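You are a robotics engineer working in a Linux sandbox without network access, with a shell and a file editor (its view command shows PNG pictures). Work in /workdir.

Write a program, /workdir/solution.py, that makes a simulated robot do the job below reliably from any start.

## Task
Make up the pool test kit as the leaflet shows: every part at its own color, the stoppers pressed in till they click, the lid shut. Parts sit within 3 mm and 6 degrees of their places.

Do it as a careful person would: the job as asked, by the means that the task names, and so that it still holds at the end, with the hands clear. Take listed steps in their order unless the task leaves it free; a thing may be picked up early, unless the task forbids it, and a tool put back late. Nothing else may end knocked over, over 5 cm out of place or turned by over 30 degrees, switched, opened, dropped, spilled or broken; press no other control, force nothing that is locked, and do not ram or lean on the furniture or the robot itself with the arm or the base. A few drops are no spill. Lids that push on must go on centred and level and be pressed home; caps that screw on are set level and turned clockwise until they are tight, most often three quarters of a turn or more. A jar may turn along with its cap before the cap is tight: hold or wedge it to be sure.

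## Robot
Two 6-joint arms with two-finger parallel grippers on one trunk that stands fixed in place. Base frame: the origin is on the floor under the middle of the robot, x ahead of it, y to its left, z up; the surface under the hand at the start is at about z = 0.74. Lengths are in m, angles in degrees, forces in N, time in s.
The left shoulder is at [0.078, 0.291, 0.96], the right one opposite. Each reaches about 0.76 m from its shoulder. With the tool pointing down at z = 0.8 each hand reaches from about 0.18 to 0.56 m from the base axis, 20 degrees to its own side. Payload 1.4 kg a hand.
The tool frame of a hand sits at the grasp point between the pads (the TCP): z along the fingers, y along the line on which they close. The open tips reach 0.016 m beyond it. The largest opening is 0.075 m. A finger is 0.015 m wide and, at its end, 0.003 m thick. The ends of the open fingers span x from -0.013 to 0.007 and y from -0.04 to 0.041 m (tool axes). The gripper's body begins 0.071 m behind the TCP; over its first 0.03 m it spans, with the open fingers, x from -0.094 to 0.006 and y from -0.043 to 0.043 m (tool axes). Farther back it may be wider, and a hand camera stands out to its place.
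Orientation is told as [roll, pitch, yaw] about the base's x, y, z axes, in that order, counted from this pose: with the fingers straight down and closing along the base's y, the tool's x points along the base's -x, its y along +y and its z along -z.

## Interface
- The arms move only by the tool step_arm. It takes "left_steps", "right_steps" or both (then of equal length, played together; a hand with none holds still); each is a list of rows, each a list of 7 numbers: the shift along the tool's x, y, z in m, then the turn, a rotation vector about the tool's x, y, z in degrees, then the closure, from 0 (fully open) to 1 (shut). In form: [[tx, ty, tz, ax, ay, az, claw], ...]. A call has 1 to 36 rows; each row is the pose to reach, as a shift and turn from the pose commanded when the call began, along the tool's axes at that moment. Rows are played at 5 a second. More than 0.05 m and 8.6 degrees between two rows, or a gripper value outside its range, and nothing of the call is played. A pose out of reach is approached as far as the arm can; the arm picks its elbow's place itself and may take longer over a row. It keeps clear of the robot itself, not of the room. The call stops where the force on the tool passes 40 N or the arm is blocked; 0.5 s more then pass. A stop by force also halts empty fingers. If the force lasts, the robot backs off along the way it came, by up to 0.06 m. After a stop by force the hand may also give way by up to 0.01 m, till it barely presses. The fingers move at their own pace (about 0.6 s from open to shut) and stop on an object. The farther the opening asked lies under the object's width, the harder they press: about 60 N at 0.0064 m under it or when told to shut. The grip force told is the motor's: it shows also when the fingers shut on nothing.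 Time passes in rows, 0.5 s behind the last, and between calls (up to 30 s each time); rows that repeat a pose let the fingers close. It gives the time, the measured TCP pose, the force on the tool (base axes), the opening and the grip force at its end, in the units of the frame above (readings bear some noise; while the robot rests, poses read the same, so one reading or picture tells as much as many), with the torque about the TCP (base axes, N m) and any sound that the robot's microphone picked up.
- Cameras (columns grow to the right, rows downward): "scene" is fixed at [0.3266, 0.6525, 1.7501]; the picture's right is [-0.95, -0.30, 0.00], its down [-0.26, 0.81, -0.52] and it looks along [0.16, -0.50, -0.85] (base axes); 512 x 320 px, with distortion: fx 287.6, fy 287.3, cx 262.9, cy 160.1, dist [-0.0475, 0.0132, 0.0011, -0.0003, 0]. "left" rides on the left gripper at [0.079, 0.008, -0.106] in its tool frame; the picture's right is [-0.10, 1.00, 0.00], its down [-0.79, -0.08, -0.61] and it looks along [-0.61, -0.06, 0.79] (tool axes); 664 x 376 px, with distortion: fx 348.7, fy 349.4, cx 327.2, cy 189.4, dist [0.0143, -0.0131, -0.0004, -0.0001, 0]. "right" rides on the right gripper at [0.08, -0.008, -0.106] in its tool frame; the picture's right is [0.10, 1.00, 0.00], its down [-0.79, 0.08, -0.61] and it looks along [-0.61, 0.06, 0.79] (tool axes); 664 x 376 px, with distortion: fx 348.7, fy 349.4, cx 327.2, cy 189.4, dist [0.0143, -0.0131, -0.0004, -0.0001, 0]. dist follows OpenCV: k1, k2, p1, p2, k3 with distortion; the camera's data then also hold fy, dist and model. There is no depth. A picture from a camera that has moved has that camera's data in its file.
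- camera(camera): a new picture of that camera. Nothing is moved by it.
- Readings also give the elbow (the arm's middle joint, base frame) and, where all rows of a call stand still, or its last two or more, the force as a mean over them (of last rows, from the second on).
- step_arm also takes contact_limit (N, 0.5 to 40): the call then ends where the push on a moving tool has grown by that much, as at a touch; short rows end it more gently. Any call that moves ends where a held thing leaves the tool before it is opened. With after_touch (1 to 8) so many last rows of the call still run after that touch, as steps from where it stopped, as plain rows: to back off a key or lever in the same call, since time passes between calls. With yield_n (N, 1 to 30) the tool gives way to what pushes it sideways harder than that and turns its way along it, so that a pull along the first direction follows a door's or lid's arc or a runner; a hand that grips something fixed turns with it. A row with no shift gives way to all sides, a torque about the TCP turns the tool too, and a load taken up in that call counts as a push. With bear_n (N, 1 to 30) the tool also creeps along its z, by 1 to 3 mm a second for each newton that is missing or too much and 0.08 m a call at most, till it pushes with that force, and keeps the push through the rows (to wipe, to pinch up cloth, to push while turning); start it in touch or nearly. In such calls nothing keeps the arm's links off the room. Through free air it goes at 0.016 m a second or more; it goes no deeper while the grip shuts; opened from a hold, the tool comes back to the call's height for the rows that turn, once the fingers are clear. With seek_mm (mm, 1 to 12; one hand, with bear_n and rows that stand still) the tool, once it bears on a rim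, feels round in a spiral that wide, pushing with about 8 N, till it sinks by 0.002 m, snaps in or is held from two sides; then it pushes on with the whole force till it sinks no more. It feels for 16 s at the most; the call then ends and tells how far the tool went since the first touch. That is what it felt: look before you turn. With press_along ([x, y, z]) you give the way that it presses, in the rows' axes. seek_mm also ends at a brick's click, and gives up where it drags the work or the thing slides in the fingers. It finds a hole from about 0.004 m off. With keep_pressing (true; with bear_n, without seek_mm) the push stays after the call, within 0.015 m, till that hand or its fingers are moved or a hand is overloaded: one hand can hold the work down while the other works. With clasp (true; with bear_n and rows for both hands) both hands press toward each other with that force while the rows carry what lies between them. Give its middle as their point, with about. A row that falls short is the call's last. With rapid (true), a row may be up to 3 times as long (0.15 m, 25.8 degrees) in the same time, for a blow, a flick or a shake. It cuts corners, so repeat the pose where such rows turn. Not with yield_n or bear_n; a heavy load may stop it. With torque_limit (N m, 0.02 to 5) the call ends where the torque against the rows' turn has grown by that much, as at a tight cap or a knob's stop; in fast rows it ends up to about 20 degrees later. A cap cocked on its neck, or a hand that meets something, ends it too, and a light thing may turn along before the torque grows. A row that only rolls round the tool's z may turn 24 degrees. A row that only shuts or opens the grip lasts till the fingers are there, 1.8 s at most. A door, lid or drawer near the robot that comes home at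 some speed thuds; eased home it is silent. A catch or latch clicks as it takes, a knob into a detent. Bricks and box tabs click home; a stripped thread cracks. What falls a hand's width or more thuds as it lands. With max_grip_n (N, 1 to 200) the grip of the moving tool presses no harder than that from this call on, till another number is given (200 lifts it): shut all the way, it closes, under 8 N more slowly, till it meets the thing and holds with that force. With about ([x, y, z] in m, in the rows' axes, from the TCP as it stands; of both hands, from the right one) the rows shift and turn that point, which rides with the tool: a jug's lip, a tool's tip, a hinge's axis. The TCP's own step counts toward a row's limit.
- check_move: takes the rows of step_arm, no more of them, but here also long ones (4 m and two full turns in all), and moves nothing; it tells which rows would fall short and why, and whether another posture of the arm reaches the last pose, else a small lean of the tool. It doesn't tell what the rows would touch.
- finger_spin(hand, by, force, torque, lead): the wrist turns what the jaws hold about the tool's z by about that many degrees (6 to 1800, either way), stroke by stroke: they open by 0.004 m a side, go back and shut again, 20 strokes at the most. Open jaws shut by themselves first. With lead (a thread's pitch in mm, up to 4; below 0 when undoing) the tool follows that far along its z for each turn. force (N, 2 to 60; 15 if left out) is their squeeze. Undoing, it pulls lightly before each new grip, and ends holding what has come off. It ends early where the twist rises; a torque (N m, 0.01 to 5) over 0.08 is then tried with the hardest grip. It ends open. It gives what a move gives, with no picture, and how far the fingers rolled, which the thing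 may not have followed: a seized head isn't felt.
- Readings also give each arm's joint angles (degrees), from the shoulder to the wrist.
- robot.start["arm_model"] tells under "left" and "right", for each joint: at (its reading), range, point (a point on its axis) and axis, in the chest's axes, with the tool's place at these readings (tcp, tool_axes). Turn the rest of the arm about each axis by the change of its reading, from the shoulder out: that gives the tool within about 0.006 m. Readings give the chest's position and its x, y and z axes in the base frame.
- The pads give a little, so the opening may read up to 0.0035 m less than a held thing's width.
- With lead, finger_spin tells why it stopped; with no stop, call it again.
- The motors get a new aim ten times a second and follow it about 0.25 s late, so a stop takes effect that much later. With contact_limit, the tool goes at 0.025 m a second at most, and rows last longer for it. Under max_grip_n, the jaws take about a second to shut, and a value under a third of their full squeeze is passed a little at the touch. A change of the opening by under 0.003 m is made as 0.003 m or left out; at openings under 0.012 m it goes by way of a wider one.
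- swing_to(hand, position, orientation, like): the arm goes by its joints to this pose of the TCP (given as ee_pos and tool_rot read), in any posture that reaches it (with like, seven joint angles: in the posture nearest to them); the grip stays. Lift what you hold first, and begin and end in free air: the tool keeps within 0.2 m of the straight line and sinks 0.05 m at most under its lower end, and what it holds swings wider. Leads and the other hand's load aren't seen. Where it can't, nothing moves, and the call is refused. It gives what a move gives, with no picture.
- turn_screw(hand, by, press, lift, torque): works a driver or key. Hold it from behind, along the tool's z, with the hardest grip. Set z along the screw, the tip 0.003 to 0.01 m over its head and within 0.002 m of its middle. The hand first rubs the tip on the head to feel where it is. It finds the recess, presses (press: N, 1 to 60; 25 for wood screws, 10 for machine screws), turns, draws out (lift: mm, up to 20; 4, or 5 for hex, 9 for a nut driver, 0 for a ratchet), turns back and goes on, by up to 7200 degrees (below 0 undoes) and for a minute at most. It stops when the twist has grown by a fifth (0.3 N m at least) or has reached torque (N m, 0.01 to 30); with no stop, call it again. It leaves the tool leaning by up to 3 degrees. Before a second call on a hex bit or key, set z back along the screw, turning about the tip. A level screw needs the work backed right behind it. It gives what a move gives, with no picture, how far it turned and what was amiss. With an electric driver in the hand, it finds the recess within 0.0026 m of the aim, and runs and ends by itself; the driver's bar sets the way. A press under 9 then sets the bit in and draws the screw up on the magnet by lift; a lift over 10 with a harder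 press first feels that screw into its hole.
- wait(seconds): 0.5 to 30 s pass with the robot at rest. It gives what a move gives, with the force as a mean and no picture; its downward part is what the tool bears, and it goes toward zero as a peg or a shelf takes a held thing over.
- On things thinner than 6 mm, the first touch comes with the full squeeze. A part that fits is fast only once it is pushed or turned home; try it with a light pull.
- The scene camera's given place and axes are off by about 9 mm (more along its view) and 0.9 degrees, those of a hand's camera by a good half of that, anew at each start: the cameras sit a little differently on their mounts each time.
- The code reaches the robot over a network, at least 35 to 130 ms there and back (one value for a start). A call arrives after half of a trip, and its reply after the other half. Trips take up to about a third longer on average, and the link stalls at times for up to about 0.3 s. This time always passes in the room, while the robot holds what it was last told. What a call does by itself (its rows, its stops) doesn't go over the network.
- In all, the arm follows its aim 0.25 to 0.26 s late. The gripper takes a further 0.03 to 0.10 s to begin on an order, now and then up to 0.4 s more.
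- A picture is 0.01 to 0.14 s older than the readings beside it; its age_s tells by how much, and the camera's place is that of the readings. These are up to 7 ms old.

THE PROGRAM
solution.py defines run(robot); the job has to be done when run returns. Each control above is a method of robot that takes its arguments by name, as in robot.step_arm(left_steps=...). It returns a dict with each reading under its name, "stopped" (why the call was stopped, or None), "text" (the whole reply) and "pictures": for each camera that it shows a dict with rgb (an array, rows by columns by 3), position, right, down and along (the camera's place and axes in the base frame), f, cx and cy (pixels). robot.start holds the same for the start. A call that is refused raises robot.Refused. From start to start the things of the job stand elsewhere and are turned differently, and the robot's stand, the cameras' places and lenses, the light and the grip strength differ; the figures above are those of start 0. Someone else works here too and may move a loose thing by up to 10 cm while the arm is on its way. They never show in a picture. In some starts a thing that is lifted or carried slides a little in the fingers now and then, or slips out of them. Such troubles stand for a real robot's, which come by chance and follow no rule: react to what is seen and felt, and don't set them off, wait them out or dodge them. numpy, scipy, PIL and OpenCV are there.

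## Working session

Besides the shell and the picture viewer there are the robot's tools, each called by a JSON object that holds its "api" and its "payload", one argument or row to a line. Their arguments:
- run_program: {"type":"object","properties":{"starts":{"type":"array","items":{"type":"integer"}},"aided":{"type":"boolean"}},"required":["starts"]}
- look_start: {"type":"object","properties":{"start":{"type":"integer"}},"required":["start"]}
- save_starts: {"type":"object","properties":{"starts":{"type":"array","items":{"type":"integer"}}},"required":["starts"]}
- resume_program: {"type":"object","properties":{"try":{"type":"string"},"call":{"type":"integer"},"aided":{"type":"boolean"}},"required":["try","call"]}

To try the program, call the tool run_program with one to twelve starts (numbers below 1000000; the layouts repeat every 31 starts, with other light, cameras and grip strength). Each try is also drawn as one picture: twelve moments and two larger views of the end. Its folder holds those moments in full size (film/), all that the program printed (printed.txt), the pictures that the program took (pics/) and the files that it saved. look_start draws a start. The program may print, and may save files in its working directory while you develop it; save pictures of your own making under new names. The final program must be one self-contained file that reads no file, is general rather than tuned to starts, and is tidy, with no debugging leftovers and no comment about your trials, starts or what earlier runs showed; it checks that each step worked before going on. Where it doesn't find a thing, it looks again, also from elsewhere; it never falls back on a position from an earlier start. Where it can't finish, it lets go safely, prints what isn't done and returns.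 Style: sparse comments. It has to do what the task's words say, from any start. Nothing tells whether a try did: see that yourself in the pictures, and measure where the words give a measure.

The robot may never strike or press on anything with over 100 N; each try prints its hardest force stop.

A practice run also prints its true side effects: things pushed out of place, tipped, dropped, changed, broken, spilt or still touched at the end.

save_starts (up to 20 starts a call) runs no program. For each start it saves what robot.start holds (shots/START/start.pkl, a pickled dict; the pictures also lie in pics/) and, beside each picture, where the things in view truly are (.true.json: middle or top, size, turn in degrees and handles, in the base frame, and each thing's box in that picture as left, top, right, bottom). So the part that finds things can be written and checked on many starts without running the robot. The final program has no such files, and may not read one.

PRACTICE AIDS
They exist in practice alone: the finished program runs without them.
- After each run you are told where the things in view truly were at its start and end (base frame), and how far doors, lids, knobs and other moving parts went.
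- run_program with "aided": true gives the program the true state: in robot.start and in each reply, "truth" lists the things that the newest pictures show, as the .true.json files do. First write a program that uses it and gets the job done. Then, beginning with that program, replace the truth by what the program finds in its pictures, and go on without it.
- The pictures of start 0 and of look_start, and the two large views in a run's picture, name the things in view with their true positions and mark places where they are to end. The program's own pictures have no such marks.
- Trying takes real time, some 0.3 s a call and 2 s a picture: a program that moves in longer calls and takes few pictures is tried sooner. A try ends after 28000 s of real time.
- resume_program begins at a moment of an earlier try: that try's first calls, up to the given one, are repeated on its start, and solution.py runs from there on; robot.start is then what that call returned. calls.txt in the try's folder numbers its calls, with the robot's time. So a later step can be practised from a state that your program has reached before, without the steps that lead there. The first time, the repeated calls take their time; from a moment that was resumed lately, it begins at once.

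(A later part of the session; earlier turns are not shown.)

```bash
cd /workdir && cat src/c_case.py src/d_parts.py
```

```text
# ---------------------------------------------------------------- the case
# Its frame lies on the table under its middle, x toward the hinge.

PLATE, FLOOR, RIM, POCKET_TOP = 0.029, 0.004, 0.0455, 0.023
CASE_HALF = np.array([0.0825, 0.145])
POCKET = np.array([-0.053, 0.0])
HINGE = np.array([0.085, 0.0, 0.046])
LID_LENGTH, LID_DEPTH, LID_OPEN = 0.168, 0.066, rad(110)
PLATE_RGB, CASE_RGB = (212, 217, 230), (45, 70, 140)
# Each well's x, y and its ring's outer radius in mm, and the ring's colour beside PLATE_RGB.
WELLS = {
    'grey': (0, -116, 10.3, (146, 153, 167)), 'teal': (0, -66, 18.65, (82, 161, 173)),
    'purple': (2, -20, 19.35, (132, 98, 187)), 'blue': (2, 26, 19.35, (84, 125, 219)),
    'green': (2, 72, 19.35, (92, 175, 126)), 'pink': (2, 118, 19.35, (245, 160, 202)),
    'white': (51, -116, 24.35, (235, 235, 240)), 'brown': (51, -66, 24.35, (135, 105, 98)),
    'yellow': (54, -20, 19.35, (240, 210, 100)), 'black': (54, 26, 19.35, (80, 80, 88)),
    'orange': (54, 72, 19.35, (235, 147, 103)), 'red': (54, 118, 19.35, (205, 92, 100))}


def well_centre(name, z=PLATE):
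    return np.array([WELLS[name][0] * MM, WELLS[name][1] * MM, z])


def make_case_outline():
    outline = Outline()
    for name, (_, _, radius, rgb) in WELLS.items():
        if name != 'white':
            outline.circle(well_centre(name), radius * MM, log_colour(PLATE_RGB) - log_colour(rgb))
    return outline.array()


CASE_OUTLINE = make_case_outline()


def lid_frame(case, angle):
    """At the hinge, with x running back from the lid's free edge and z out through its top."""
    return case @ pose(turn([0, angle, 0]), HINGE)


def lid_solids(case, angle):
    lid, half = lid_frame(case, angle), CASE_HALF[1]
    return [solid(lid, (-LID_LENGTH, -half, LID_DEPTH - 0.004), (0, half, LID_DEPTH)),
            solid(lid, (-LID_LENGTH, -half, 0), (0, 0.004 - half, LID_DEPTH)),
            solid(lid, (-LID_LENGTH, half - 0.004, 0), (0, half, LID_DEPTH)),
            solid(lid, (-LID_LENGTH, -half, 0), (0.004 - LID_LENGTH, half, LID_DEPTH)),
            solid(lid, (-0.006, -half, 0), (0, half, LID_DEPTH)),
            solid(lid, (-LID_LENGTH - 0.02, -0.025, -0.004), (-LID_LENGTH, 0.025, 0.013))]


def wall_solids(case):
    x, y = CASE_HALF
    return [solid(case, (-x, -y, 0), (0.003 - x, y, RIM)), solid(case, (x - 0.003, -y, 0), (x, y, RIM)),
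            solid(case, (-x, -y, 0), (x, 0.003 - y, RIM)), solid(case, (-x, y - 0.003, 0), (x, y, RIM))]


def case_solids(case):
    x, y = CASE_HALF
    return wall_solids(case) + [solid(case, (-0.026, -y, 0), (x, y, PLATE)),
                                solid(case, (-0.073, -0.062, 0), (-0.033, 0.062, POCKET_TOP))]


def fit_case(picture, prior, spread, solids=(), reaches=(5, 3, 2, 1.5), start=None):
    def outline_at(frame):
        return CASE_OUTLINE[unhidden(picture.eye, apply(frame, CASE_OUTLINE[:, 0]), [*solids, *wall_solids(frame)])]
    return Fit(picture, prior, spread, outline_at, known_step, None, reaches, start)


def annulus(inner, outer, cell):
    size = int(outer / cell) + 2
    radius = np.hypot(*np.mgrid[-size:size + 1, -size:size + 1]) * cell
    kernel = np.clip((radius - inner) / cell + 0.5, 0, 1) * np.clip((outer - radius) / cell + 0.5, 0, 1)
    return (kernel / kernel.sum()).astype(np.float32)


def ring_candidates(picture, cell=0.002):
    """Places on the plate's plane that look like a coloured ring: well, place (complex) and score."""
    xs, ys = np.arange(0.15, 0.8, cell), np.arange(-0.4, 0.5, cell)
    pixels = picture.project(np.stack(np.broadcast_arrays(xs[:, None], ys[None], TABLE + PLATE), -1))
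    seen = ((pixels > 0) & (pixels < picture.size)).all(-1)
    flat = log_colour(picture.colours(pixels)) * seen[..., None]
    scores = dict.fromkeys(('teal', 'purple', 'blue', 'green', 'pink', 'yellow', 'orange', 'red'), 0)
    for scale in (0.88, 1, 1.13):
        hole, ring, around = (cv2.filter2D(flat, -1, annulus(a * scale * MM, b * scale * MM, cell))
                              for a, b in ((-9, 11), (14.5, 18), (20.5, 24)))
        tint = ring - around - (ring - around).mean(2, keepdims=True)
        dark = np.clip((around - hole).mean(2) / 0.7, 0, 1) * seen
        strength = (tint ** 2).sum(2)
        for name in scores:
            wanted = log_colour(WELLS[name][3]) - log_colour(PLATE_RGB)
            wanted -= wanted.mean()
            match = tint @ unit(wanted)
            match = (match - np.sqrt(np.maximum(strength - match ** 2, 0))) / np.linalg.norm(wanted)
            scores[name] = np.maximum(scores[name], np.minimum(match, 1) * dark).astype(np.float32)
    found = []
    for name, score in scores.items():
        for _ in range(4):
            i, j = np.unravel_index(score.argmax(), score.shape)
            if score[i, j] > 0.15:
                found.append((name, xs[i] + 1j * ys[j], score[i, j]))
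            cv2.circle(score, (int(j), int(i)), 11, 0, -1)
    return found


def find_case(picture):
    """Looks for the case anywhere in the picture; gives a Fit or None."""
    found = ring_candidates(picture)
    if len(found) < 4:
        return None
    wells = np.array([well_centre(name) for name, _, _ in found])
    model = wells @ [1, 1j, 0]
    seen, score = np.array([f[1] for f in found]), np.array([f[2] for f in found])
    best, chosen = 0, np.zeros(0)
    for a, b in itertools.combinations(range(len(found)), 2):
        factor = (seen[a] - seen[b]) / (model[a] - model[b] or 1e-9)
        if 0.75 < abs(factor) < 1.3 and abs(np.angle(factor)) < 1.2:
            miss = abs(seen[a] + factor * (model - model[a]) - seen)
            total = (score * (1 - miss / 0.018))[miss < 0.009].sum()
            if total > best:
                best, chosen = total, miss < 0.009
    if chosen.sum() < 4:
        return None
    factor, origin = np.polyfit(model[chosen], seen[chosen], 1)
    guess = standing(origin.real, origin.imag, np.angle(factor))
    pixels = picture.project(np.c_[seen.real, seen.imag, 0 * score + TABLE + PLATE][chosen])
    spread = np.r_[[0.03] * 3, [0.08] * 3]
    change = least_squares(lambda v: np.r_[
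        (picture.project(apply(guess @ step(v), wells[chosen])) - pixels).ravel(), v / spread], np.zeros(6)).x
    fit = fit_case(picture, guess @ step(change), spread)
    return fit if fit.hits > 70 and fit.share > 0.55 else None


# ---------------------------------------------------------------- the parts

# Each paint's log red and log blue over green, and its usual log brightness, with the plate as white.
PAINTS = {
    'black': (0.04, -0.03, 3.85), 'blue': (-0.43, 0.55, 5.0), 'brown': (0.4, -0.38, 4.6),
    'green': (-0.72, -0.53, 4.9), 'orange': (0.64, -0.85, 5.25), 'pink': (0.56, 0.19, 5.25),
    'purple': (0.39, 0.66, 4.95), 'red': (1.05, -0.1, 5.15), 'yellow': (0.19, -1.25, 5.25),
    'teal': (-0.79, -0.02, 4.9), 'grey': (0.04, -0.04, 4.75), 'white': (0.03, -0.04, 5.25),
    'clear': (-0.01, -0.03, 5.25)}


def likeness(logs, paint):
    paint = np.asarray(paint, np.float32)
    u, v = logs[..., 0] - logs[..., 1], logs[..., 2] - logs[..., 1]
    depth = np.hypot(paint[..., 0], paint[..., 1])
    share = np.clip((u * paint[..., 0] + v * paint[..., 1]) / depth ** 2, 0.6, 1.12)
    tint = ((u - share * paint[..., 0]) ** 2 + (v - share * paint[..., 1]) ** 2) / (0.06 + 0.06 * depth) ** 2
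    brightest = np.maximum(np.maximum(logs[..., 0], logs[..., 1]), logs[..., 2])
    light = np.maximum(abs(brightest - paint[..., 2]) - 0.4 - np.minimum(depth, 0.7) / 2, 0) / 0.2
    return np.exp(-0.5 * (tint + light ** 2))


def edge_rating(inside, outside, contrast, paints):
    telling = np.clip(np.hypot(paints[..., 0], paints[..., 1]) / 0.4, 0.2, 0.9)
    return likeness(inside, paints) * (1 - telling * likeness(outside, paints)) * contrast / (contrast + 0.15)


def paint_edge(logs, centres, paints):
    """Rates steps at which an edge's own paint gives way to anything else."""
    contrast = np.linalg.norm(logs[:, centres + 3] - logs[:, centres - 3], axis=2)
    return edge_rating(logs[:, centres - 6], logs[:, centres + 6], contrast, paints[:, None])


class Part:
    """A loose part; its frame lies in the middle of its underside, z up."""

    round = True
    foot = 0.0

    def __init__(self, name):
        self.name, self.pose, self.placed = name, None, False
        self.host = self.seat = None

    def stances(self):
        """The ways it can rest on the table."""
        yaws = np.arange(0, 2 * np.pi, rad(10))
        upright = [standing(0, 0, yaw, self.foot) for yaw in ([0] if self.round else yaws)]
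        lying = [standing(0, 0, yaw, self.half[1]) @ pose(turn([roll, 0, 0])) @ shift(z=-self.height / 2)
                 for yaw in yaws for roll in rad([90] if self.round else [90, -90])]
        return upright, lying


class Turned(Part):
    """A round part made of sections: bottom, top, bottom radius and top radius in mm, and paint."""

    def __init__(self, name, sections, holds):
        super().__init__(name)
        self.holds = [(0, (0, 0, height * MM), width * MM, cost) for height, width, cost in holds]
        self.sections = [(*np.array(section[:4]) * MM, section[4]) for section in sections]
        self.height = self.sections[-1][1]
        self.half = np.full(2, max(section[2] for section in self.sections))
        painted = [s for s in self.sections if s[4] not in (None, 'clear') and s[1] - s[0] > 0.005]
        self.probes = [(0.6 * (s[2] + s[3]) / 2 * np.array([x, y, 0]) + (s[0] + s[1]) / 2 * UP, s[4])
                       for s in painted for x, y in ((1, 0), (0, 1), (-1, 0), (0, -1))]

    def solids(self, frame):
        return [solid(frame, (-r0, -r0, z0), (r0, r0, z1), True) for z0, z1, r0, _, _ in self.sections]

    def spheres(self):
        return np.array([(0, 0, z, r0) for z0, z1, r0, _, _ in self.sections
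                         for z in np.arange(max(z0, r0), min(z1, self.height - 0.6 * r0), 0.6 * r0)]
                        + [(0, 0, self.height / 2, self.half[0])])

    def outline(self, eye, spacing=0.002):
        outline, distance, bearing = Outline(), np.hypot(*eye[:2]) + 1e-6, np.arctan2(eye[1], eye[0])

        def ring(angles):
            return np.c_[np.cos(bearing + angles), np.sin(bearing + angles), 0 * angles]

        for k, (z0, z1, r0, r1, paint) in enumerate(self.sections):
            if paint is None:
                continue
            slope = (r1 - r0) / (z1 - z0)
            limit = np.arccos(np.clip((r0 + slope * (eye[2] - z0)) / distance, -1, 1))
            if 0.3 < limit < 2.8:
                for out in ring(np.array([limit, -limit])):
                    outline.line(r0 * out + z0 * UP, r1 * out + z1 * UP, out, PAINTS[paint], spacing)
            count = int(2 * np.pi * r0 / spacing / 1.5)
            angles = (np.arange(count) + 0.5) / count * 2 * np.pi - np.pi
            for z, radius, way, beside in ((z0, r0, -1, k - 1), (z1, r1, 1, k + 1)):
                other = self.sections[beside] if 0 <= beside < len(self.sections) else None
                joined = other is not None and other[2 + (way < 0)] > radius - 0.0015
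                if way * (eye[2] - z) > 0 and not joined:
                    out = ring(angles[abs(angles) > limit + 0.1])
                    outline.add(radius * out + z * UP, np.cross(UP, out), out, PAINTS[paint])
                elif not (joined and (other[4] == paint or paint == 'clear')):
                    out = ring(angles[abs(angles) < limit - 0.25])
                    outline.add(radius * out + z * UP, np.cross(UP, out), way * UP, PAINTS[paint])
        rows = outline.array()
        wider = [solid(np.eye(4), (-s[2], -s[2], s[0]), (s[2], s[2], s[1]), True) for s in self.sections]
        shown = np.ones(len(rows), bool)
        for piece, section in zip(wider, self.sections):
            narrower = np.hypot(*rows[:, 0, :2].T) < section[2] - 0.002
            beyond = (rows[:, 0, 2] - section[0]) * (eye[2] - section[0]) < 1e-9
            shown &= ~(narrower & beyond) | unhidden(eye, rows[:, 0], [piece])
        return rows[shown]


def rectangle(outline, middle, first, second, paint, spacing, sides=(0, 1, 2, 3)):
    """Adds sides of the rectangle middle ± first ± second, in the order +first, -first, +second, -second."""
    middle, first, second = (np.array(v, float) * MM for v in (middle, first, second))
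    for side in sides:
        out, along = [(first, second), (-first, second), (second, first), (-second, first)][side]
        outline.line(middle + out - along, middle + out + along, unit(out), PAINTS[paint], spacing)


def box_edges(outline, eye, half, height, paint, spacing):
    """Adds the edges of a box that stand out against what lies behind it."""
    half, middle = np.r_[half, height / 2], height / 2 * UP
    for a, b in ((0, 1), (0, 2), (1, 2)):
        for sa, sb in itertools.product((1, -1), repeat=2):
            first, second, along = sa * np.eye(3)[a], sb * np.eye(3)[b], np.eye(3)[3 - a - b] * half
            if ((eye - middle) @ first > half[a]) != ((eye - middle) @ second > half[b]):
                point = middle + (first + second) * half
                outline.line(point - along, point + along, unit(first + second), PAINTS[paint], spacing)


class Slide(Part):
    round, foot, height, half = False, 0.006, 0.088, np.array([0.011, 0.002])
    holds = [(yaw, (0, 0, 0.08), 0.004, 0) for yaw in (0, 180)] + [(yaw, (0, 0, 0.08), 0.022, 1) for yaw in (90, -90)]

    def __init__(self, paint):
        super().__init__(f'{paint} slide')
        self.paint = paint
        self.probes = [(np.array([x, 0, z]), paint) for x in (-0.008, 0, 0.008) for z in (0.034, 0.074)]

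    def solids(self, frame):
        return [solid(frame, (*-self.half, 0), (*self.half, self.height))]

    def spheres(self):
        radius = max(self.half[1], 0.005)
        return np.array([(x, 0, z, radius) for x in np.linspace(radius - self.half[0], self.half[0] - radius, 7)
                         for z in np.linspace(radius, self.height - radius, 6)])

    def outline(self, eye, spacing=0.002):
        outline = Outline()
        box_edges(outline, eye, self.half, self.height, self.paint, spacing)
        return outline.array()


class Block(Slide):
    """The clear comparator block, its yellow end toward +x."""

    foot, height, half = 0.0, 0.08, np.array([0.056, 0.014])
    holds = [(yaw, (x, 0, 0.068), 0.028, abs(x) / 0.015) for yaw in (0, 180) for x in (0, -0.02, 0.02, -0.04, 0.04)]

    def __init__(self):
        Part.__init__(self, 'block')
        self.probes = [(np.array([sign * x, y, 0.078]), paint) for sign, paint in ((1, 'yellow'), (-1, 'red'))
                       for x in (0.008, 0.022, 0.036, 0.05) for y in (-0.0125, 0.0125)]

    def outline(self, eye, spacing=0.002):
        outline = Outline()
        for (x, paint), y in itertools.product(((29, 'yellow'), (-29, 'red')), (1, -1)):
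            side, top = y * eye[1] > self.half[1], eye[2] > self.height
            if side:
                rectangle(outline, (x, 14 * y, 73), (27, 0, 0), (0, 0, 7), paint, spacing, (0, 1, 3, 2)[:4 - top])
            if top:
                rectangle(outline, (x, 12 * y, 80), (27, 0, 0), (0, 2 * y, 0), paint, spacing, (0, 1, 3, 2)[:4 - side])
        return outline.array()


class Rack(Part):
    """The stand, known by the stirrer and the slides that are still in it."""

    round, height, half = False, 0.025, np.array([0.076, 0.021])

    def __init__(self, parts):
        super().__init__('rack')
        self.members = {parts[name]: shift(x, 0, parts[name].foot)
                        for name, x in (('stirrer', 0.05), ('red slide', 0), ('yellow slide', -0.05))}

    @property
    def probes(self):
        return [(apply(place, point), paint) for part, place in self.members.items() for point, paint in part.probes]

    solids = Slide.solids

    def outline(self, eye, spacing=0.002):
        rows = np.concatenate([part.outline(eye - place[:3, 3], spacing) + np.outer([1, 0, 0, 0], place[:3, 3])
                               for part, place in self.members.items()])
        return rows[rows[:, 0, 2] > self.height + 0.002]


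def bottle(name):
    return Turned(name, [(0, 5.2, 13, 13, None), (5.2, 49, 13.2, 13.2, name), (49, 58.3, 13, 10.4, None),
                         (58.3, 71, 10.4, 10.4, name), (71, 83, 10.4, 8.45, name), (83, 85, 8.45, 7.2, name)],
                  [(42, 26, 0), (66, 21, 2.5)])


def large_bottle(name):
    body = [(0, 1, 17, 18, name), (1, 62, 18, 18, name)] if name == 'white' else [(0, 7, 18, 18, None), (7, 61.4, 18, 18, name)]
    return Turned(name, body + [(62, 70.7, 18, 12.8, None), (70.7, 83, 12.8, 12.8, name), (83, 94, 12.8, 10.9, name),
                                (94, 96, 10.9, 9.3, name)], [(49, 36, 0), (78, 26, 2.5)])


def stopper(paint):
    radius = 12.9 if paint == 'teal' else 12
    return Turned(f'{paint} stopper', [(0, 7.5, radius - 4, radius - 4, paint), (7.5, 20.8, radius, radius, paint),
                                       (20.8, 22, radius, radius - 1.2, paint)], [(20, 2 * radius, 0)])


def make_parts():
    """All parts, in the leaflet's order."""
    stirrer = Turned('stirrer', [(0, 65, 3.8, 3.8, 'grey'), (65, 70, 3.8, 6.8, 'grey'), (70, 91, 6.8, 6.8, 'grey')], [(82, 14, 0)])
    stirrer.foot = 0.006
    tube = Turned('tube', [(0, 51.5, 12.5, 12.5, 'clear'), (51.5, 65.3, 12.6, 12.6, 'teal'), (65.3, 75, 12.5, 12.5, 'clear'),
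                           (75, 76, 12.3, 12.3, 'white')], [(64, 25, 0)])
    parts = [*map(bottle, ('yellow', 'black', 'orange', 'red')), *map(large_bottle, ('white', 'brown')),
             *map(bottle, ('purple', 'blue', 'green', 'pink')), stirrer, tube, stopper('teal'), Block(),
             Slide('yellow'), Slide('red'), stopper('yellow'), stopper('red')]
    parts = {part.name: part for part in parts}
    for name, part in parts.items():
        well = {'stirrer': 'grey', 'tube': 'teal'}.get(name, name)
        if well in WELLS:
            part.seat, part.depth = shift(*well_centre(well, FLOOR)), PLATE - FLOOR
    block = parts['block']
    block.seat, block.depth = standing(*POCKET, rad(-90), FLOOR), POCKET_TOP - FLOOR
    for name, host, x, z in (('teal stopper', 'tube', 0, 68), ('yellow slide', 'block', 14.5, 14),
                             ('red slide', 'block', -14.5, 14), ('yellow stopper', 'block', 40, 72),
                             ('red stopper', 'block', -40, 72)):
        part = parts[name]
        part.host, part.seat, part.depth = parts[host], shift(x * MM, 0, z * MM), parts[host].height - z * MM
    return parts


def visible_outline(part, frame, picture, solids, spacing=0.002):
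    outline = part.outline(apply(inv(frame), picture.eye), spacing)
    return outline[unhidden(picture.eye, apply(frame, outline[:, 0]), solids)]


def fit_part(picture, part, prior, spread, solids=(), reaches=(8, 4, 2, 1.5), start=None):
    return Fit(picture, prior, spread, lambda frame: visible_outline(part, frame, picture, solids),
               paint_edge, None, reaches, start)


def view_quality(picture, part, frame, solids):
    points = apply(frame, np.array([point for point, _ in part.probes]))
    shown = picture.shows(picture.project(points))
    if not shown.any():
        return 0.0
    shown &= unhidden(picture.eye, points, solids)
    return shown.mean() ** 2 * min(0.3 / np.linalg.norm(picture.eye - points[0]), 1.2) ** 2


def edge_scores(picture, part, frame, moves, solids):
    """How well the part's edges show for each of these small moves, and how much this picture counts."""
    outline = visible_outline(part, frame, picture, solids, 0.005)
    points = apply(frame, outline[:, 0])
    pixels = picture.project(points)
    out = picture.project(points + 1e-3 * outline[:, 2] @ frame[:3, :3].T) - pixels
    normals = unit((picture.project(points + 1e-3 * outline[:, 1] @ frame[:3, :3].T) - pixels)[:, ::-1] * [-1, 1])
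    usable = picture.shows(pixels)
    if usable.sum() < 6:
        return np.zeros(len(moves)), 0.0
    distance = np.linalg.norm(picture.eye - frame[:3, 3])
    reach = np.clip(0.002 * picture.focal[0] / distance, 1.5, 5)
    across = (normals * np.sign((normals * out).sum(1, keepdims=True)) * reach)[usable]
    pixels = picture.project(points[usable] + moves[:, None])
    inside, outside = (log_colour(picture.colours(pixels + sign * across)) for sign in (-1, 1))
    rating = edge_rating(inside, outside, np.linalg.norm(outside - inside, axis=-1), outline[usable, 3])
    return rating.mean(1), usable.mean() ** 2 * min(0.3 / distance, 1.5) ** 2


class Search:
    """Finds parts in a stretch of the table from several pictures."""

    CELL = 0.004

    def __init__(self, pictures, low, high, screens):
        self.pictures, self.screens = pictures, screens
        self.xs, self.ys = (np.arange(a, b, self.CELL) for a, b in zip(low, high))
        self.levels, self.votes = {}, {}

    def level(self, height):
        """For each picture: the cells at this height that it shows, their colours and their weights."""
        if height not in self.levels:
            cells = np.stack(np.broadcast_arrays(self.xs[:, None], self.ys, TABLE + height), -1).reshape(-1, 3)
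            self.levels[height] = []
            for picture in self.pictures:
                pixels = picture.project(cells)
                shown = np.flatnonzero(picture.shows(pixels))
                shown = shown[unhidden(picture.eye, cells[shown], self.screens)]
                weight = np.minimum(0.3 / np.linalg.norm(cells[shown] - picture.eye, axis=1), 1) ** 2
                self.levels[height].append((shown.astype(np.int32), picture.colours(pixels[shown]).astype(np.float16),
                                            weight.astype(np.float16)))
        return self.levels[height]

    def vote(self, paint, height):
        key = paint, 0.013 * round(height / 0.013)
        if key not in self.votes:
            total, weights = np.zeros((2, len(self.xs) * len(self.ys)), np.float32)
            for shown, colours, weight in self.level(key[1]):
                total[shown] += weight * likeness(log_colour(colours), PAINTS[paint])
                weights[shown] += weight
            self.votes[key] = (total / (weights + 0.15)).reshape(len(self.xs), -1)
        return self.votes[key]

    def guesses(self, part, stances, count, taken):
        maps = []
        for stance in stances:
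            total = 0
            for point, paint in part.probes:
                x, y, z = apply(stance, point)
                votes = self.vote(paint, z)
                total = total + cv2.warpAffine(votes, np.array([[1, 0, -y / self.CELL], [0, 1, -x / self.CELL]]),
                                               votes.shape[::-1])
            maps.append(total / len(part.probes))
        best, which = np.max(maps, 0), np.argmax(maps, 0)
        best = best - 0.7 * cv2.GaussianBlur(best, (0, 0), 0.03 / self.CELL)
        cells = np.stack(np.broadcast_arrays(self.xs[:, None], self.ys, TABLE + 0.02), -1)
        best[clearance(cells[..., None, :], 0.0, taken) < 0.004] = 0
        for _ in range(count):
            i, j = np.unravel_index(best.argmax(), best.shape)
            if best[i, j] > 0.06:
                yield shift(self.xs[i], self.ys[j], TABLE) @ stances[which[i, j]]
            cv2.circle(best, (int(j), int(i)), 5, 0, -1)

    def settle(self, part, frame, turning):
        """Moves a guess to where the part's edges show best; gives the score and the pose."""
        middle = apply(frame, part.height / 2 * UP)
        pictures = sorted(self.pictures, key=lambda picture: -view_quality(picture, part, frame, self.screens))[:6]
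        for span, swing in ((0.006, 0), (0.003, 5)):
            moves = np.array([(x, y, 0) for x in np.linspace(-span, span, 5) for y in np.linspace(-span, span, 5)])
            results = []
            for angle in rad([0, swing, -swing] if swing and turning else [0]):
                turned = shift(*middle) @ standing(0, 0, angle, 0) @ shift(*-middle) @ frame
                scores, weights = zip(*(edge_scores(p, part, turned, moves, self.screens) for p in pictures))
                scores = np.dot(weights, scores) / (sum(weights) + 0.1)
                results.append((scores.max(), shift(*moves[scores.argmax()]) @ turned))
            score, frame = max(results, key=lambda result: result[0])
        return score, frame

    def confirm(self, part, frame):
        """The share of the part's edges that the best pictures show, and the pose that they agree on."""
        qualities = np.array([view_quality(picture, part, frame, self.screens) for picture in self.pictures])
        total, information, pull = 0, np.diag(np.r_[[0.01] * 3, [0.1] * 3] ** -2), np.zeros(6)
        for k in np.argsort(-qualities)[:4]:
            if qualities[k] > 0:
                fit = fit_part(self.pictures[k], part, frame, np.r_[[0.004] * 3, [0.03] * 3], self.screens, (10, 5, 2.5))
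                total += qualities[k] * fit.share
                weight = fit.share ** 2 * inv(inv(fit.information + np.eye(6)) + np.diag(np.r_[[0.003] * 3, [0.02] * 3] ** 2))
                information, pull = information + weight, pull + weight @ six_of(inv(frame) @ fit.pose)
        moved = frame @ step(np.linalg.solve(information, pull)) @ inv(frame)
        middle = apply(frame, part.height / 2 * UP)
        change = standing(*apply(moved, middle)[:2], yaw_of(moved), 0) @ shift(*-middle[:2])
        return total / (np.sort(qualities)[-4:].sum() + 0.05), change @ frame

    def find(self, part, taken, lying=False):
        """The likeliest poses of the part outside the taken solids, each with its share of edges found."""
        count = 40 if part.name in ('white', 'stirrer') else 8
        guesses = self.guesses(part, part.stances()[lying], count, taken)
        settled = sorted((self.settle(part, guess, lying or not part.round) for guess in guesses), key=lambda r: -r[0])
        results = []
        for score, frame in settled:
            if score > 0.5 * settled[0][0] and len(results) < 5 and all(
                    np.linalg.norm(frame[:3, 3] - other[:3, 3]) > 0.012 for _, other in results):
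                results.append(self.confirm(part, frame))
        return sorted(results, key=lambda result: -result[0])
```

```bash
cd /workdir && cat src/e_space.py src/f_arm.py src/g_survey.py
```

```text
# ---------------------------------------------------------------- keeping clear of things

THINGS_TOP = 0.105


def table_solid(height=0.0):
    return solid(shift(z=TABLE), (0.1, -2, -0.2), (2, 2, height))


ROBOT_SOLIDS = [solid(np.eye(4), (-0.3, -0.44, 0.85), (0.15, 0.44, 0.905))] + [
    solid(shift(*shoulder(side)), (-0.05, -0.05, -0.06), (0.06, 0.05, 0.045), True) for side in (1, -1)]
LINK_RADIUS = 0.035


def link_points(arm, joints):
    """Points along the forearm and the wrist."""
    places = apply(arm.base, forward(arm.side, arm.true_joints(joints))[1])
    shares = np.array([[0, 1, 0, 0], [0, 0.6, 0.4, 0], [0, 0.4, 0.6, 0], [0, 0.2, 0.8, 0], [0, 0, 1, 0],
                       [0, 0, 0.5, 0.5], [0, 0, 0, 1]])
    return shares @ places


def arm_solids(arm):
    hand = apply(arm.tool(), np.array([[0, 0, -0.01], [-0.044, 0, -0.07], [0.07, 0, -0.11]]))
    return [solid(shift(*point), [-0.05] * 3, [0.05] * 3, True) for point in [*link_points(arm, arm.joints), *hand]]


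def room_for(arm, joints, spheres, solids):
    """The least gap that the arm and the spheres on its tool leave, for each row of joint readings."""
    tools = arm.tool(joints)
    points = np.concatenate([apply(tools, spheres[:, :3]), link_points(arm, joints)], -2)
    radii = np.r_[spheres[:, 3], [LINK_RADIUS] * 7]
    return clearance(points, radii, solids)


def travel(start, end):
    return np.linalg.norm((end - start) * [1, 1, 0.8, 0.5, 0.5, 0.3], axis=-1)


def tucked(arm, heading, radius=0.22, height=1.02):
    place = shoulder(arm.side) + [radius * np.cos(heading), radius * np.sin(heading), height - 0.96]
    return arm.joints_for(pose(tool_axes(heading, rad(10)), place))


def route(arm, goal, spheres, solids):
    """Waypoints that take the arm to `goal` with room to spare."""
    def stopovers(joints):
        tool = arm.tool(joints)
        inward = -np.array([np.cos(joints[0]), np.sin(joints[0]), 0])
        moved = [shift(*(back * inward + rise * UP)) @ tool
                 for back in (0, 0.05, 0.13) for rise in (0, 0.04, 0.1, 0.17) if back or rise]
        others = [*arm.joints_for(np.array(moved)), tucked(arm, joints[0]), tucked(arm, joints[0], 0.26, 1.1)]
        return [joints] + [q for q in others if joint_margin(q) > 0]

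    legs = {}

    def is_free(start, end):
        key = start.tobytes() + end.tobytes()
        if key not in legs:
            path = np.linspace(start, end, 3 + int(travel(start, end) / 0.06))
            gaps = room_for(arm, path, spheres, solids)
            needed = np.minimum(ends[0] + 0.04 * travel(arm.joints, path), ends[1] + 0.04 * travel(path, goal))
            legs[key] = np.all(gaps > np.minimum(needed - 0.002, 0.018))
        return legs[key]

    ends = room_for(arm, np.array([arm.joints, goal]), spheres, solids)
    ways = [(arm.joints, a, b, goal) for a in stopovers(arm.joints) for b in stopovers(goal)]
    for way in sorted(ways, key=lambda way: sum(map(travel, way, way[1:]))):
        if is_free(*way[:2]) and is_free(*way[2:]) and is_free(*way[1:3]):
            return [end for start, end in zip(way, way[1:]) if end is not start]
    raise Trouble('no free way for the arm')


# ---------------------------------------------------------------- the arms

# The error model's terms and how large they may be: the stand's height and lean and the joints' sag,
# shared by both arms; then for each arm its joints' zeros, its camera's mount and its own mount.
SAG = rad([0.03, 0.08, 0.37, 1.15])
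SHARED_SPREAD = np.r_[0.01, rad([1, 1, 0.03, 0.1, 0.15, 0.3])]
ARM_SPREAD = np.r_[[rad(2)] * 6, [0.006] * 3, [rad(0.6)] * 3, [0.001] * 3, [rad(0.1)] * 3]
JOINT_PLAY = rad([0.12, 0.04, 0.04, 0.05, 0.08, 0.08])
CHANCE_MISS = np.r_[[0.002] * 3, [rad(0.3)] * 3]
STIFFNESS = 270.0


def in_steps(poses, stride):
    """Short steps along the straight lines through the poses, with a rest at the end."""
    steps = []
    for start, end in zip(poses, poses[1:]):
        change = six_of(inv(start) @ end)
        count = int(max(np.linalg.norm(change[:3]) / stride, np.linalg.norm(change[3:]) / rad(4))) + 1
        steps += [start @ step(change * (k + 1) / count) for k in range(count)]
    return steps + steps[-1:]


class Arm:
    def __init__(self, robot, name):
        self.robot, self.name = robot, name
        self.side = 1 if name == 'left' else -1
        self.read(robot.start)
        data = robot.start['pictures'][name]
        axes = Rotation.from_matrix(np.c_[data['right'], data['down'], data['along']]).as_matrix()
        self.given_lens = inv(forward(self.side, self.joints)[0]) @ pose(axes, data['position'])
        self.set_errors(np.zeros(len(SHARED_SPREAD)), np.zeros(len(ARM_SPREAD)))
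        self.claw, self.aim = 1 - self.gap / WIDEST, self.reading()
        self.balance = np.ones(3, np.float32)

    def set_errors(self, shared, own):
        chest, mount = shift(z=0.96), shift(*shoulder(self.side))
        self.base = chest @ step([0, 0, *shared[:3], 0]) @ inv(chest) @ mount @ step(own[12:]) @ inv(mount)
        self.sag = np.r_[0, SAG + shared[3:], 0]
        self.zeros = own[:6]
        self.lens = self.given_lens @ step(own[6:12])

    def read(self, reply):
        def value(key):
            return np.array(reply[f'{self.name}_{key}'], float)
        a = value('joint angles')
        told = rad([-self.side * a[0], a[1], a[3] - 90, a[4], self.side * (a[5] - 90), -self.side * a[6]])
        roll, pitch, yaw = rad(value('tool_rot'))
        solved = inverse(self.side, pose(tool_axes(yaw, -pitch, roll), value('ee_pos')))
        self.joints = (told + solved) / 2 if np.all(abs(solved - told) < rad(0.5)) else told
        self.gap, self.grip, self.force = float(value('finger_gap')), float(value('grip_force')), value('contact_force')
        self.reply = reply

    def true_joints(self, joints):
        return joints + self.zeros + self.sag * gravity_torques(self.side, joints)

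    def tool(self, joints=None):
        """Where the tool truly is at these readings."""
        return self.base @ forward(self.side, self.true_joints(self.joints if joints is None else joints))[0]

    def joints_for(self, tool):
        joints = inverse(self.side, inv(self.base) @ tool) - self.zeros
        return joints - self.sag * gravity_torques(self.side, joints)

    def reading(self):
        return forward(self.side, self.joints)[0]

    def send(self, aims, **options):
        """Commands these poses, which are told as the readings are, one a row."""
        for first in range(0, len(aims), 36):
            rows = [six_of(inv(self.aim) @ aim) for aim in aims[first:first + 36]]
            rows = [[*map(float, row[:3]), *map(float, np.degrees(row[3:])), float(self.claw)] for row in rows]
            self.read(self.robot.step_arm(**{f'{self.name}_steps': rows}, **options))
            self.aim = self.reading() if self.reply['stopped'] else aims[first + len(rows) - 1]
            if self.reply['stopped']:
                break
        return self.reply['stopped']

    def play(self, path, touching=False, **options):
        """Runs through joint readings. In free air, part of what is missed is made up for in the next move."""
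        stopped = self.send(forward(self.side, np.array(path))[0], **options)
        if not touching:
            self.aim = self.reading() @ step(np.clip(0.6 * six_of(inv(self.reading()) @ self.aim), -CHANCE_MISS, CHANCE_MISS))
        return stopped

    def between(self, start, end, stride=0.04, swing=rad(7)):
        """Readings from start to end, the last steps shorter."""
        tools = forward(self.side, np.linspace(start, end, 9))[0]
        steps = [six_of(inv(a) @ b) for a, b in zip(tools, tools[1:])]
        count = 8 * max(max(np.linalg.norm(s[:3]) / stride, np.linalg.norm(s[3:]) / swing) for s in steps)
        if count <= 1:
            return [end]
        weights = np.r_[0.5, np.ones(int(np.ceil(count - 1))), 0.5]
        return list(start + (np.cumsum(weights) / weights.sum())[:, None] * (end - start))

    def follow(self, waypoints, **options):
        path, last = [], self.joints
        for joints in waypoints:
            path += self.between(last, joints) + [joints]
            last = joints
        return self.play(path, **options)

    def glide(self, tools, stride=0.015, **options):
        """Goes through true tool poses in straight lines."""
        joints = self.joints_for(np.array(in_steps([self.tool(), *tools], stride)))
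        if not np.isfinite(joints).all():
            raise Trouble(f'out of the {self.name} arm\'s reach')
        return self.play(joints, **options)

    def miss(self, tool):
        return tool[:3, 3] - self.tool()[:3, 3]

    def settle(self, tool, tolerance, tries=3):
        """Corrects for what the joints' friction left of the last move."""
        for _ in range(tries):
            debug('   miss', self.miss(tool) * 1e3)
            if np.linalg.norm(self.miss(tool) * [1, 1, 0.6]) < tolerance or self.glide([tool]):
                break

    def push(self, force, way=-UP):
        """Bears on what the tool touches by aiming beyond it; with no force, the push ends."""
        return self.send(in_steps([self.aim, shift(*way * force / STIFFNESS) @ self.reading()], 0.012))

    def seek(self, force, width):
        """Feels for the hole under the held part."""
        self.send([self.aim] * 3, bear_n=force, seek_mm=width, press_along=[float(v) for v in -self.tool()[2, :3]])
        self.aim = shift(z=-max(self.force[2], 0) / STIFFNESS) @ self.reading()

    def set_gap(self, gap, **options):
        self.claw = float(np.clip(1 - gap / WIDEST, 0, 1))
        self.send([self.aim] * 2, **options)

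    def look(self):
        self.read(self.robot.wait(seconds=0.7))
        return Picture(self.robot.camera(camera=self.name)['pictures'][self.name], self)


def fit_fingers(pictures):
    """The tool's pose as its own camera sees it, with the information on it."""
    blend = copy.copy(pictures[0])
    blend.rgb = np.percentile([p.rgb for p in pictures], 75, axis=0).astype(np.uint8)
    outline = Outline()
    for sign in (1, -1):
        corners = [(FINGER_FRONT, sign * (blend.gap / 2 + thick), z) for z, thick in FINGER_SIDE]
        for start, end in zip(corners, corners[1:]):
            outline.line(start, end, (0, sign, 0), (0.7, 0.7, 0.7), 0.001)
        outline.add((FINGER_FRONT, sign * (blend.gap / 2 + 0.001), FINGER_TIP), (0, 1, 0), UP, (0.7, 0.7, 0.7))
    fit = Fit(blend, blend.tool, ARM_SPREAD[6:12], lambda _: outline.array(), known_step,
              np.zeros_like(blend.hand), (30, 15, 7, 3, 2, 1.5))
    return inv(blend.camera) @ fit.pose, fit


FINGER_SIDE = np.array([[14, 2.6], [0, 5.0], [-11, 7.0], [-44, 21.0]]) * MM
FINGER_TIP = 0.016


def calibrate(arms, sightings, case, fingers):
    """Fits the arms' errors and the case's pose to (picture, camera in the case, information) sightings."""
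    spread = np.r_[0.1, 0.1, 1, SHARED_SPREAD, ARM_SPREAD, ARM_SPREAD]
    edge = 3 + len(SHARED_SPREAD)

    def use(x):
        for arm, own in zip(arms, x[edge:].reshape(2, -1)):
            arm.set_errors(x[3:edge], own)
        return standing(case[0, 3] + x[0], case[1, 3] + x[1], yaw_of(case) + x[2])

    whiten = []
    for picture, camera, information in sightings:
        seen = play_covariance(picture, case) + inv(information)
        whiten.append(inv(np.linalg.cholesky(seen)))

    def misses(x):
        frame, rows = use(x), [x / spread]
        for arm in arms:
            mine = [k for k, sighting in enumerate(sightings) if sighting[0].arm is arm]
            if mine:
                cameras = arm.tool(np.array([sightings[k][0].joints for k in mine])) @ arm.lens
                rows += [whiten[k] @ six_of(inv(frame) @ camera @ inv(sightings[k][1]))
                         for k, camera in zip(mine, cameras)]
            if arm in fingers:
                rows.append(six_of(arm.lens @ fingers[arm])[:3] / 0.0005)
        return np.concatenate(rows)

    result = least_squares(misses, np.zeros(len(spread)), x_scale=spread, loss='soft_l1', f_scale=2.5, max_nfev=25)
    return use(result.x), result


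def play_covariance(picture, frame):
    """How the joints' play makes a thing at `frame` seem to move, in the thing's own axes."""
    arm = picture.arm
    tools = arm.tool(picture.joints + np.r_[np.zeros((1, 6)), np.diag(JOINT_PLAY)])
    moves = np.array([six_of(inv(frame) @ tool @ inv(tools[0]) @ frame) for tool in tools[1:]])
    return moves.T @ moves + np.diag(np.r_[[0.0004] * 3, [rad(0.03)] * 3] ** 2)


# ---------------------------------------------------------------- the bench and how to look at it

SURVEYED = np.array([(x, y, TABLE + 0.035) for x in np.arange(0.18, 0.83, 0.04) for y in np.arange(-0.58, 0.61, 0.04)])


class Bench:
    def __init__(self, robot):
        self.arms = [Arm(robot, name) for name in ('left', 'right')]
        self.case, self.lid = None, LID_OPEN
        self.pictures = []
        self.random = np.random.default_rng(1)

    def other(self, arm):
        return self.arms[arm is self.arms[0]]

    def fixed_solids(self, arm):
        solids = ROBOT_SOLIDS + arm_solids(self.other(arm))
        if self.case is None:
            return solids + [solid(shift(z=TABLE), (0.38, -1, 0), (1, 1, 0.21))]
        return solids + case_solids(self.case) + lid_solids(self.case, self.lid)

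    def move(self, arm, goal):
        """Goes to these readings, over the heads of the things on the table."""
        solids = self.fixed_solids(arm) + [table_solid(THINGS_TOP - 0.015)]
        stopped = arm.follow(route(arm, goal, hand_spheres(arm.gap), solids))
        if stopped:
            raise Trouble(f'the {arm.name} arm was stopped: {stopped}')
        miss = six_of(inv(arm.tool(goal)) @ arm.tool())
        if np.linalg.norm(miss[:3]) > 0.012:
            debug('missed', miss, [v for k, v in arm.reply.items() if 'reach' in k])

    def park(self, arm):
        home = tucked(arm, rad(25) * arm.side)
        if travel(arm.joints, home) > 0.1:
            self.move(arm, home)

    def look(self, arm):
        self.pictures.append(arm.look())
        return self.pictures[-1]

    def views(self, arm, target, nearest, farthest, count=700):
        """Joint readings and camera poses from which `target` shows in the free part of the picture."""
        def between(low, high):
            return self.random.uniform(low, high, count)
        offset = target - shoulder(arm.side)
        axes = tool_axes(np.arctan2(offset[1], offset[0]) + between(-1.6, 1.6), between(-0.6, 0.9), between(-0.3, 0.3))
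        sight = unit(np.c_[between(-0.25, 0.25), between(-0.3, -0.12), np.ones(count)]) @ arm.lens[:3, :3].T
        local = arm.lens[:3, 3] + between(nearest, farthest)[:, None] * sight
        joints = arm.joints_for(pose(axes, target - np.einsum('nij,nj->ni', axes, local)))
        joints = joints[joint_margin(joints) > rad(5)]
        solids = self.fixed_solids(arm) + [table_solid(THINGS_TOP)]
        joints = joints[room_for(arm, joints, hand_spheres(arm.gap), solids) > 0.025]
        return joints, arm.tool(joints) @ arm.lens

    def screens(self):
        """The big things that can stand in a camera's way."""
        x, y = CASE_HALF
        return [solid(lid_frame(self.case, self.lid), (-LID_LENGTH, -y, 0), (0, y, LID_DEPTH)), ROBOT_SOLIDS[0]]

    def in_sight(self, eyes, points):
        return unhidden(eyes[:, None], points, self.screens())

    def first_look(self):
        for arm in self.arms:
            arm.set_gap(0)
            self.park(arm)
        for x, y in itertools.product((0.42, 0.3, 0.55), (0.1, -0.1, 0.3, -0.3)):
            arm, target = self.arms[y < 0], np.array([x, y, TABLE])
            joints, cameras = self.views(arm, target, 0.35, 0.45)
            if len(joints):
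                self.park(self.other(arm))
                self.move(arm, joints[np.argmin(travel(arm.joints, joints))])
                fit = find_case(self.look(arm))
                if fit:
                    self.case = standing(*fit.pose[:2, 3], yaw_of(fit.pose))
                    return
        raise Trouble('the case was not found')

    def coverage(self, arm, cameras, points):
        """How well each point (columns) shows from each camera pose (rows) of this arm, its fingers shut."""
        sample_picture = next(p for p in self.pictures if p.arm is arm)
        local = apply(inv(cameras), points)
        shown = sample_picture.shows(sample_picture.project(local, np.eye(4)))
        return shown * self.in_sight(cameras[:, :3, 3], points) * np.minimum(0.42 / np.linalg.norm(local, axis=-1), 1) ** 2

    def survey(self, points, pictures=(), most=12):
        """Takes pictures until every point has been seen well from two directions."""
        def directions(cameras):
            return unit(cameras[:, None, :3, 3] - points).astype(np.float32)

        options = []
        for arm in self.arms:
            targets = points[self.random.permutation(len(points))[:12]]
            found = [self.views(arm, target, 0.25, 0.5, 1800 // len(targets)) for target in targets]
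            joints, cameras = (np.concatenate(column)[::2] for column in zip(*found))
            if len(joints):
                options.append([arm, joints, self.coverage(arm, cameras, points), directions(cameras)])
        need, plan = np.full(len(points), 2.0), []

        def note(quality, direction):
            need[:] = np.maximum(need - quality, 0)
            for option in options:
                novelty = np.minimum(np.linalg.norm(option[3] - direction, axis=-1) / 0.4, 1)
                option[2] = option[2] * (1 - quality * (1 - novelty))

        for picture in pictures:
            note(0.5 * self.coverage(picture.arm, picture.camera[None], points)[0], directions(picture.camera[None])[0])
        while options and len(plan) < most:
            gains = [(np.minimum(option[2], need) * need).sum(1) for option in options]
            k = np.argmax([gain.max() for gain in gains])
            if gains[k].max() < 0.02 * len(points):
                break
            arm, joints, quality, direction = (options[k][0], *(column[gains[k].argmax()] for column in options[k][1:]))
            plan.append((arm, joints))
            note(quality, direction)
        debug('survey', len(plan), (need > 0.5).mean(), (need > 1.2).mean())
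        return [picture for arm in self.arms for picture in self.tour(arm, [q for a, q in plan if a is arm])]

    def tour(self, arm, views):
        pictures = []
        while views:
            self.move(arm, views.pop(np.argmin(travel(arm.joints, np.array(views)))))
            pictures.append(self.look(arm))
        self.park(arm)
        return pictures

    def calibrate(self):
        sightings, fingers = [], {}
        wells = apply(self.case, np.array([well_centre(name) for name in ('teal', 'red', 'yellow', 'pink')]))
        for arm in self.arms:
            self.park(self.other(arm))
            joints, cameras = self.views(arm, wells.mean(0), 0.22, 0.42, 3000)
            offsets = cameras[:, :3, 3] - wells.mean(0)
            joints = joints[self.in_sight(cameras[:, :3, 3], wells).all(1) & (unit(offsets)[:, 2] > 0.62)]
            chosen = [joints[np.argmin(travel(joints, np.median(joints, 0)))]]
            while len(chosen) < 8:
                chosen.append(joints[np.argmax(np.min([np.linalg.norm(joints - q, axis=1) for q in chosen], 0))])
            for picture in self.tour(arm, chosen):
                fit = find_case(picture)
                if fit:
                    sightings.append((picture, inv(fit.pose) @ picture.camera, fit.information))
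            fingers[arm], fit = fit_fingers([p for p in self.pictures if p.arm is arm])
            debug(arm.name, len(joints), len(sightings), fit.hits)
        self.case, result = calibrate(self.arms, sightings, self.case, fingers)
        debug('cost', result.cost, len(result.fun))
        for picture in self.pictures:
            picture.locate()
        self.balance_colours()

    def balance_colours(self):
        plate = apply(self.case, np.array([(0.028, y, PLATE) for y in (-0.091, -0.043, 0.003, 0.049, 0.095)]))
        for arm in self.arms:
            seen = [(p, p.project(plate)) for p in self.pictures if p.arm is arm and unit(p.eye - plate[2])[2] > 0.55]
            colours = np.concatenate([sample(p.rgb, pixels)[p.shows(pixels)] for p, pixels in seen])
            arm.balance = (200 / np.median(colours, 0)).astype(np.float32)
```

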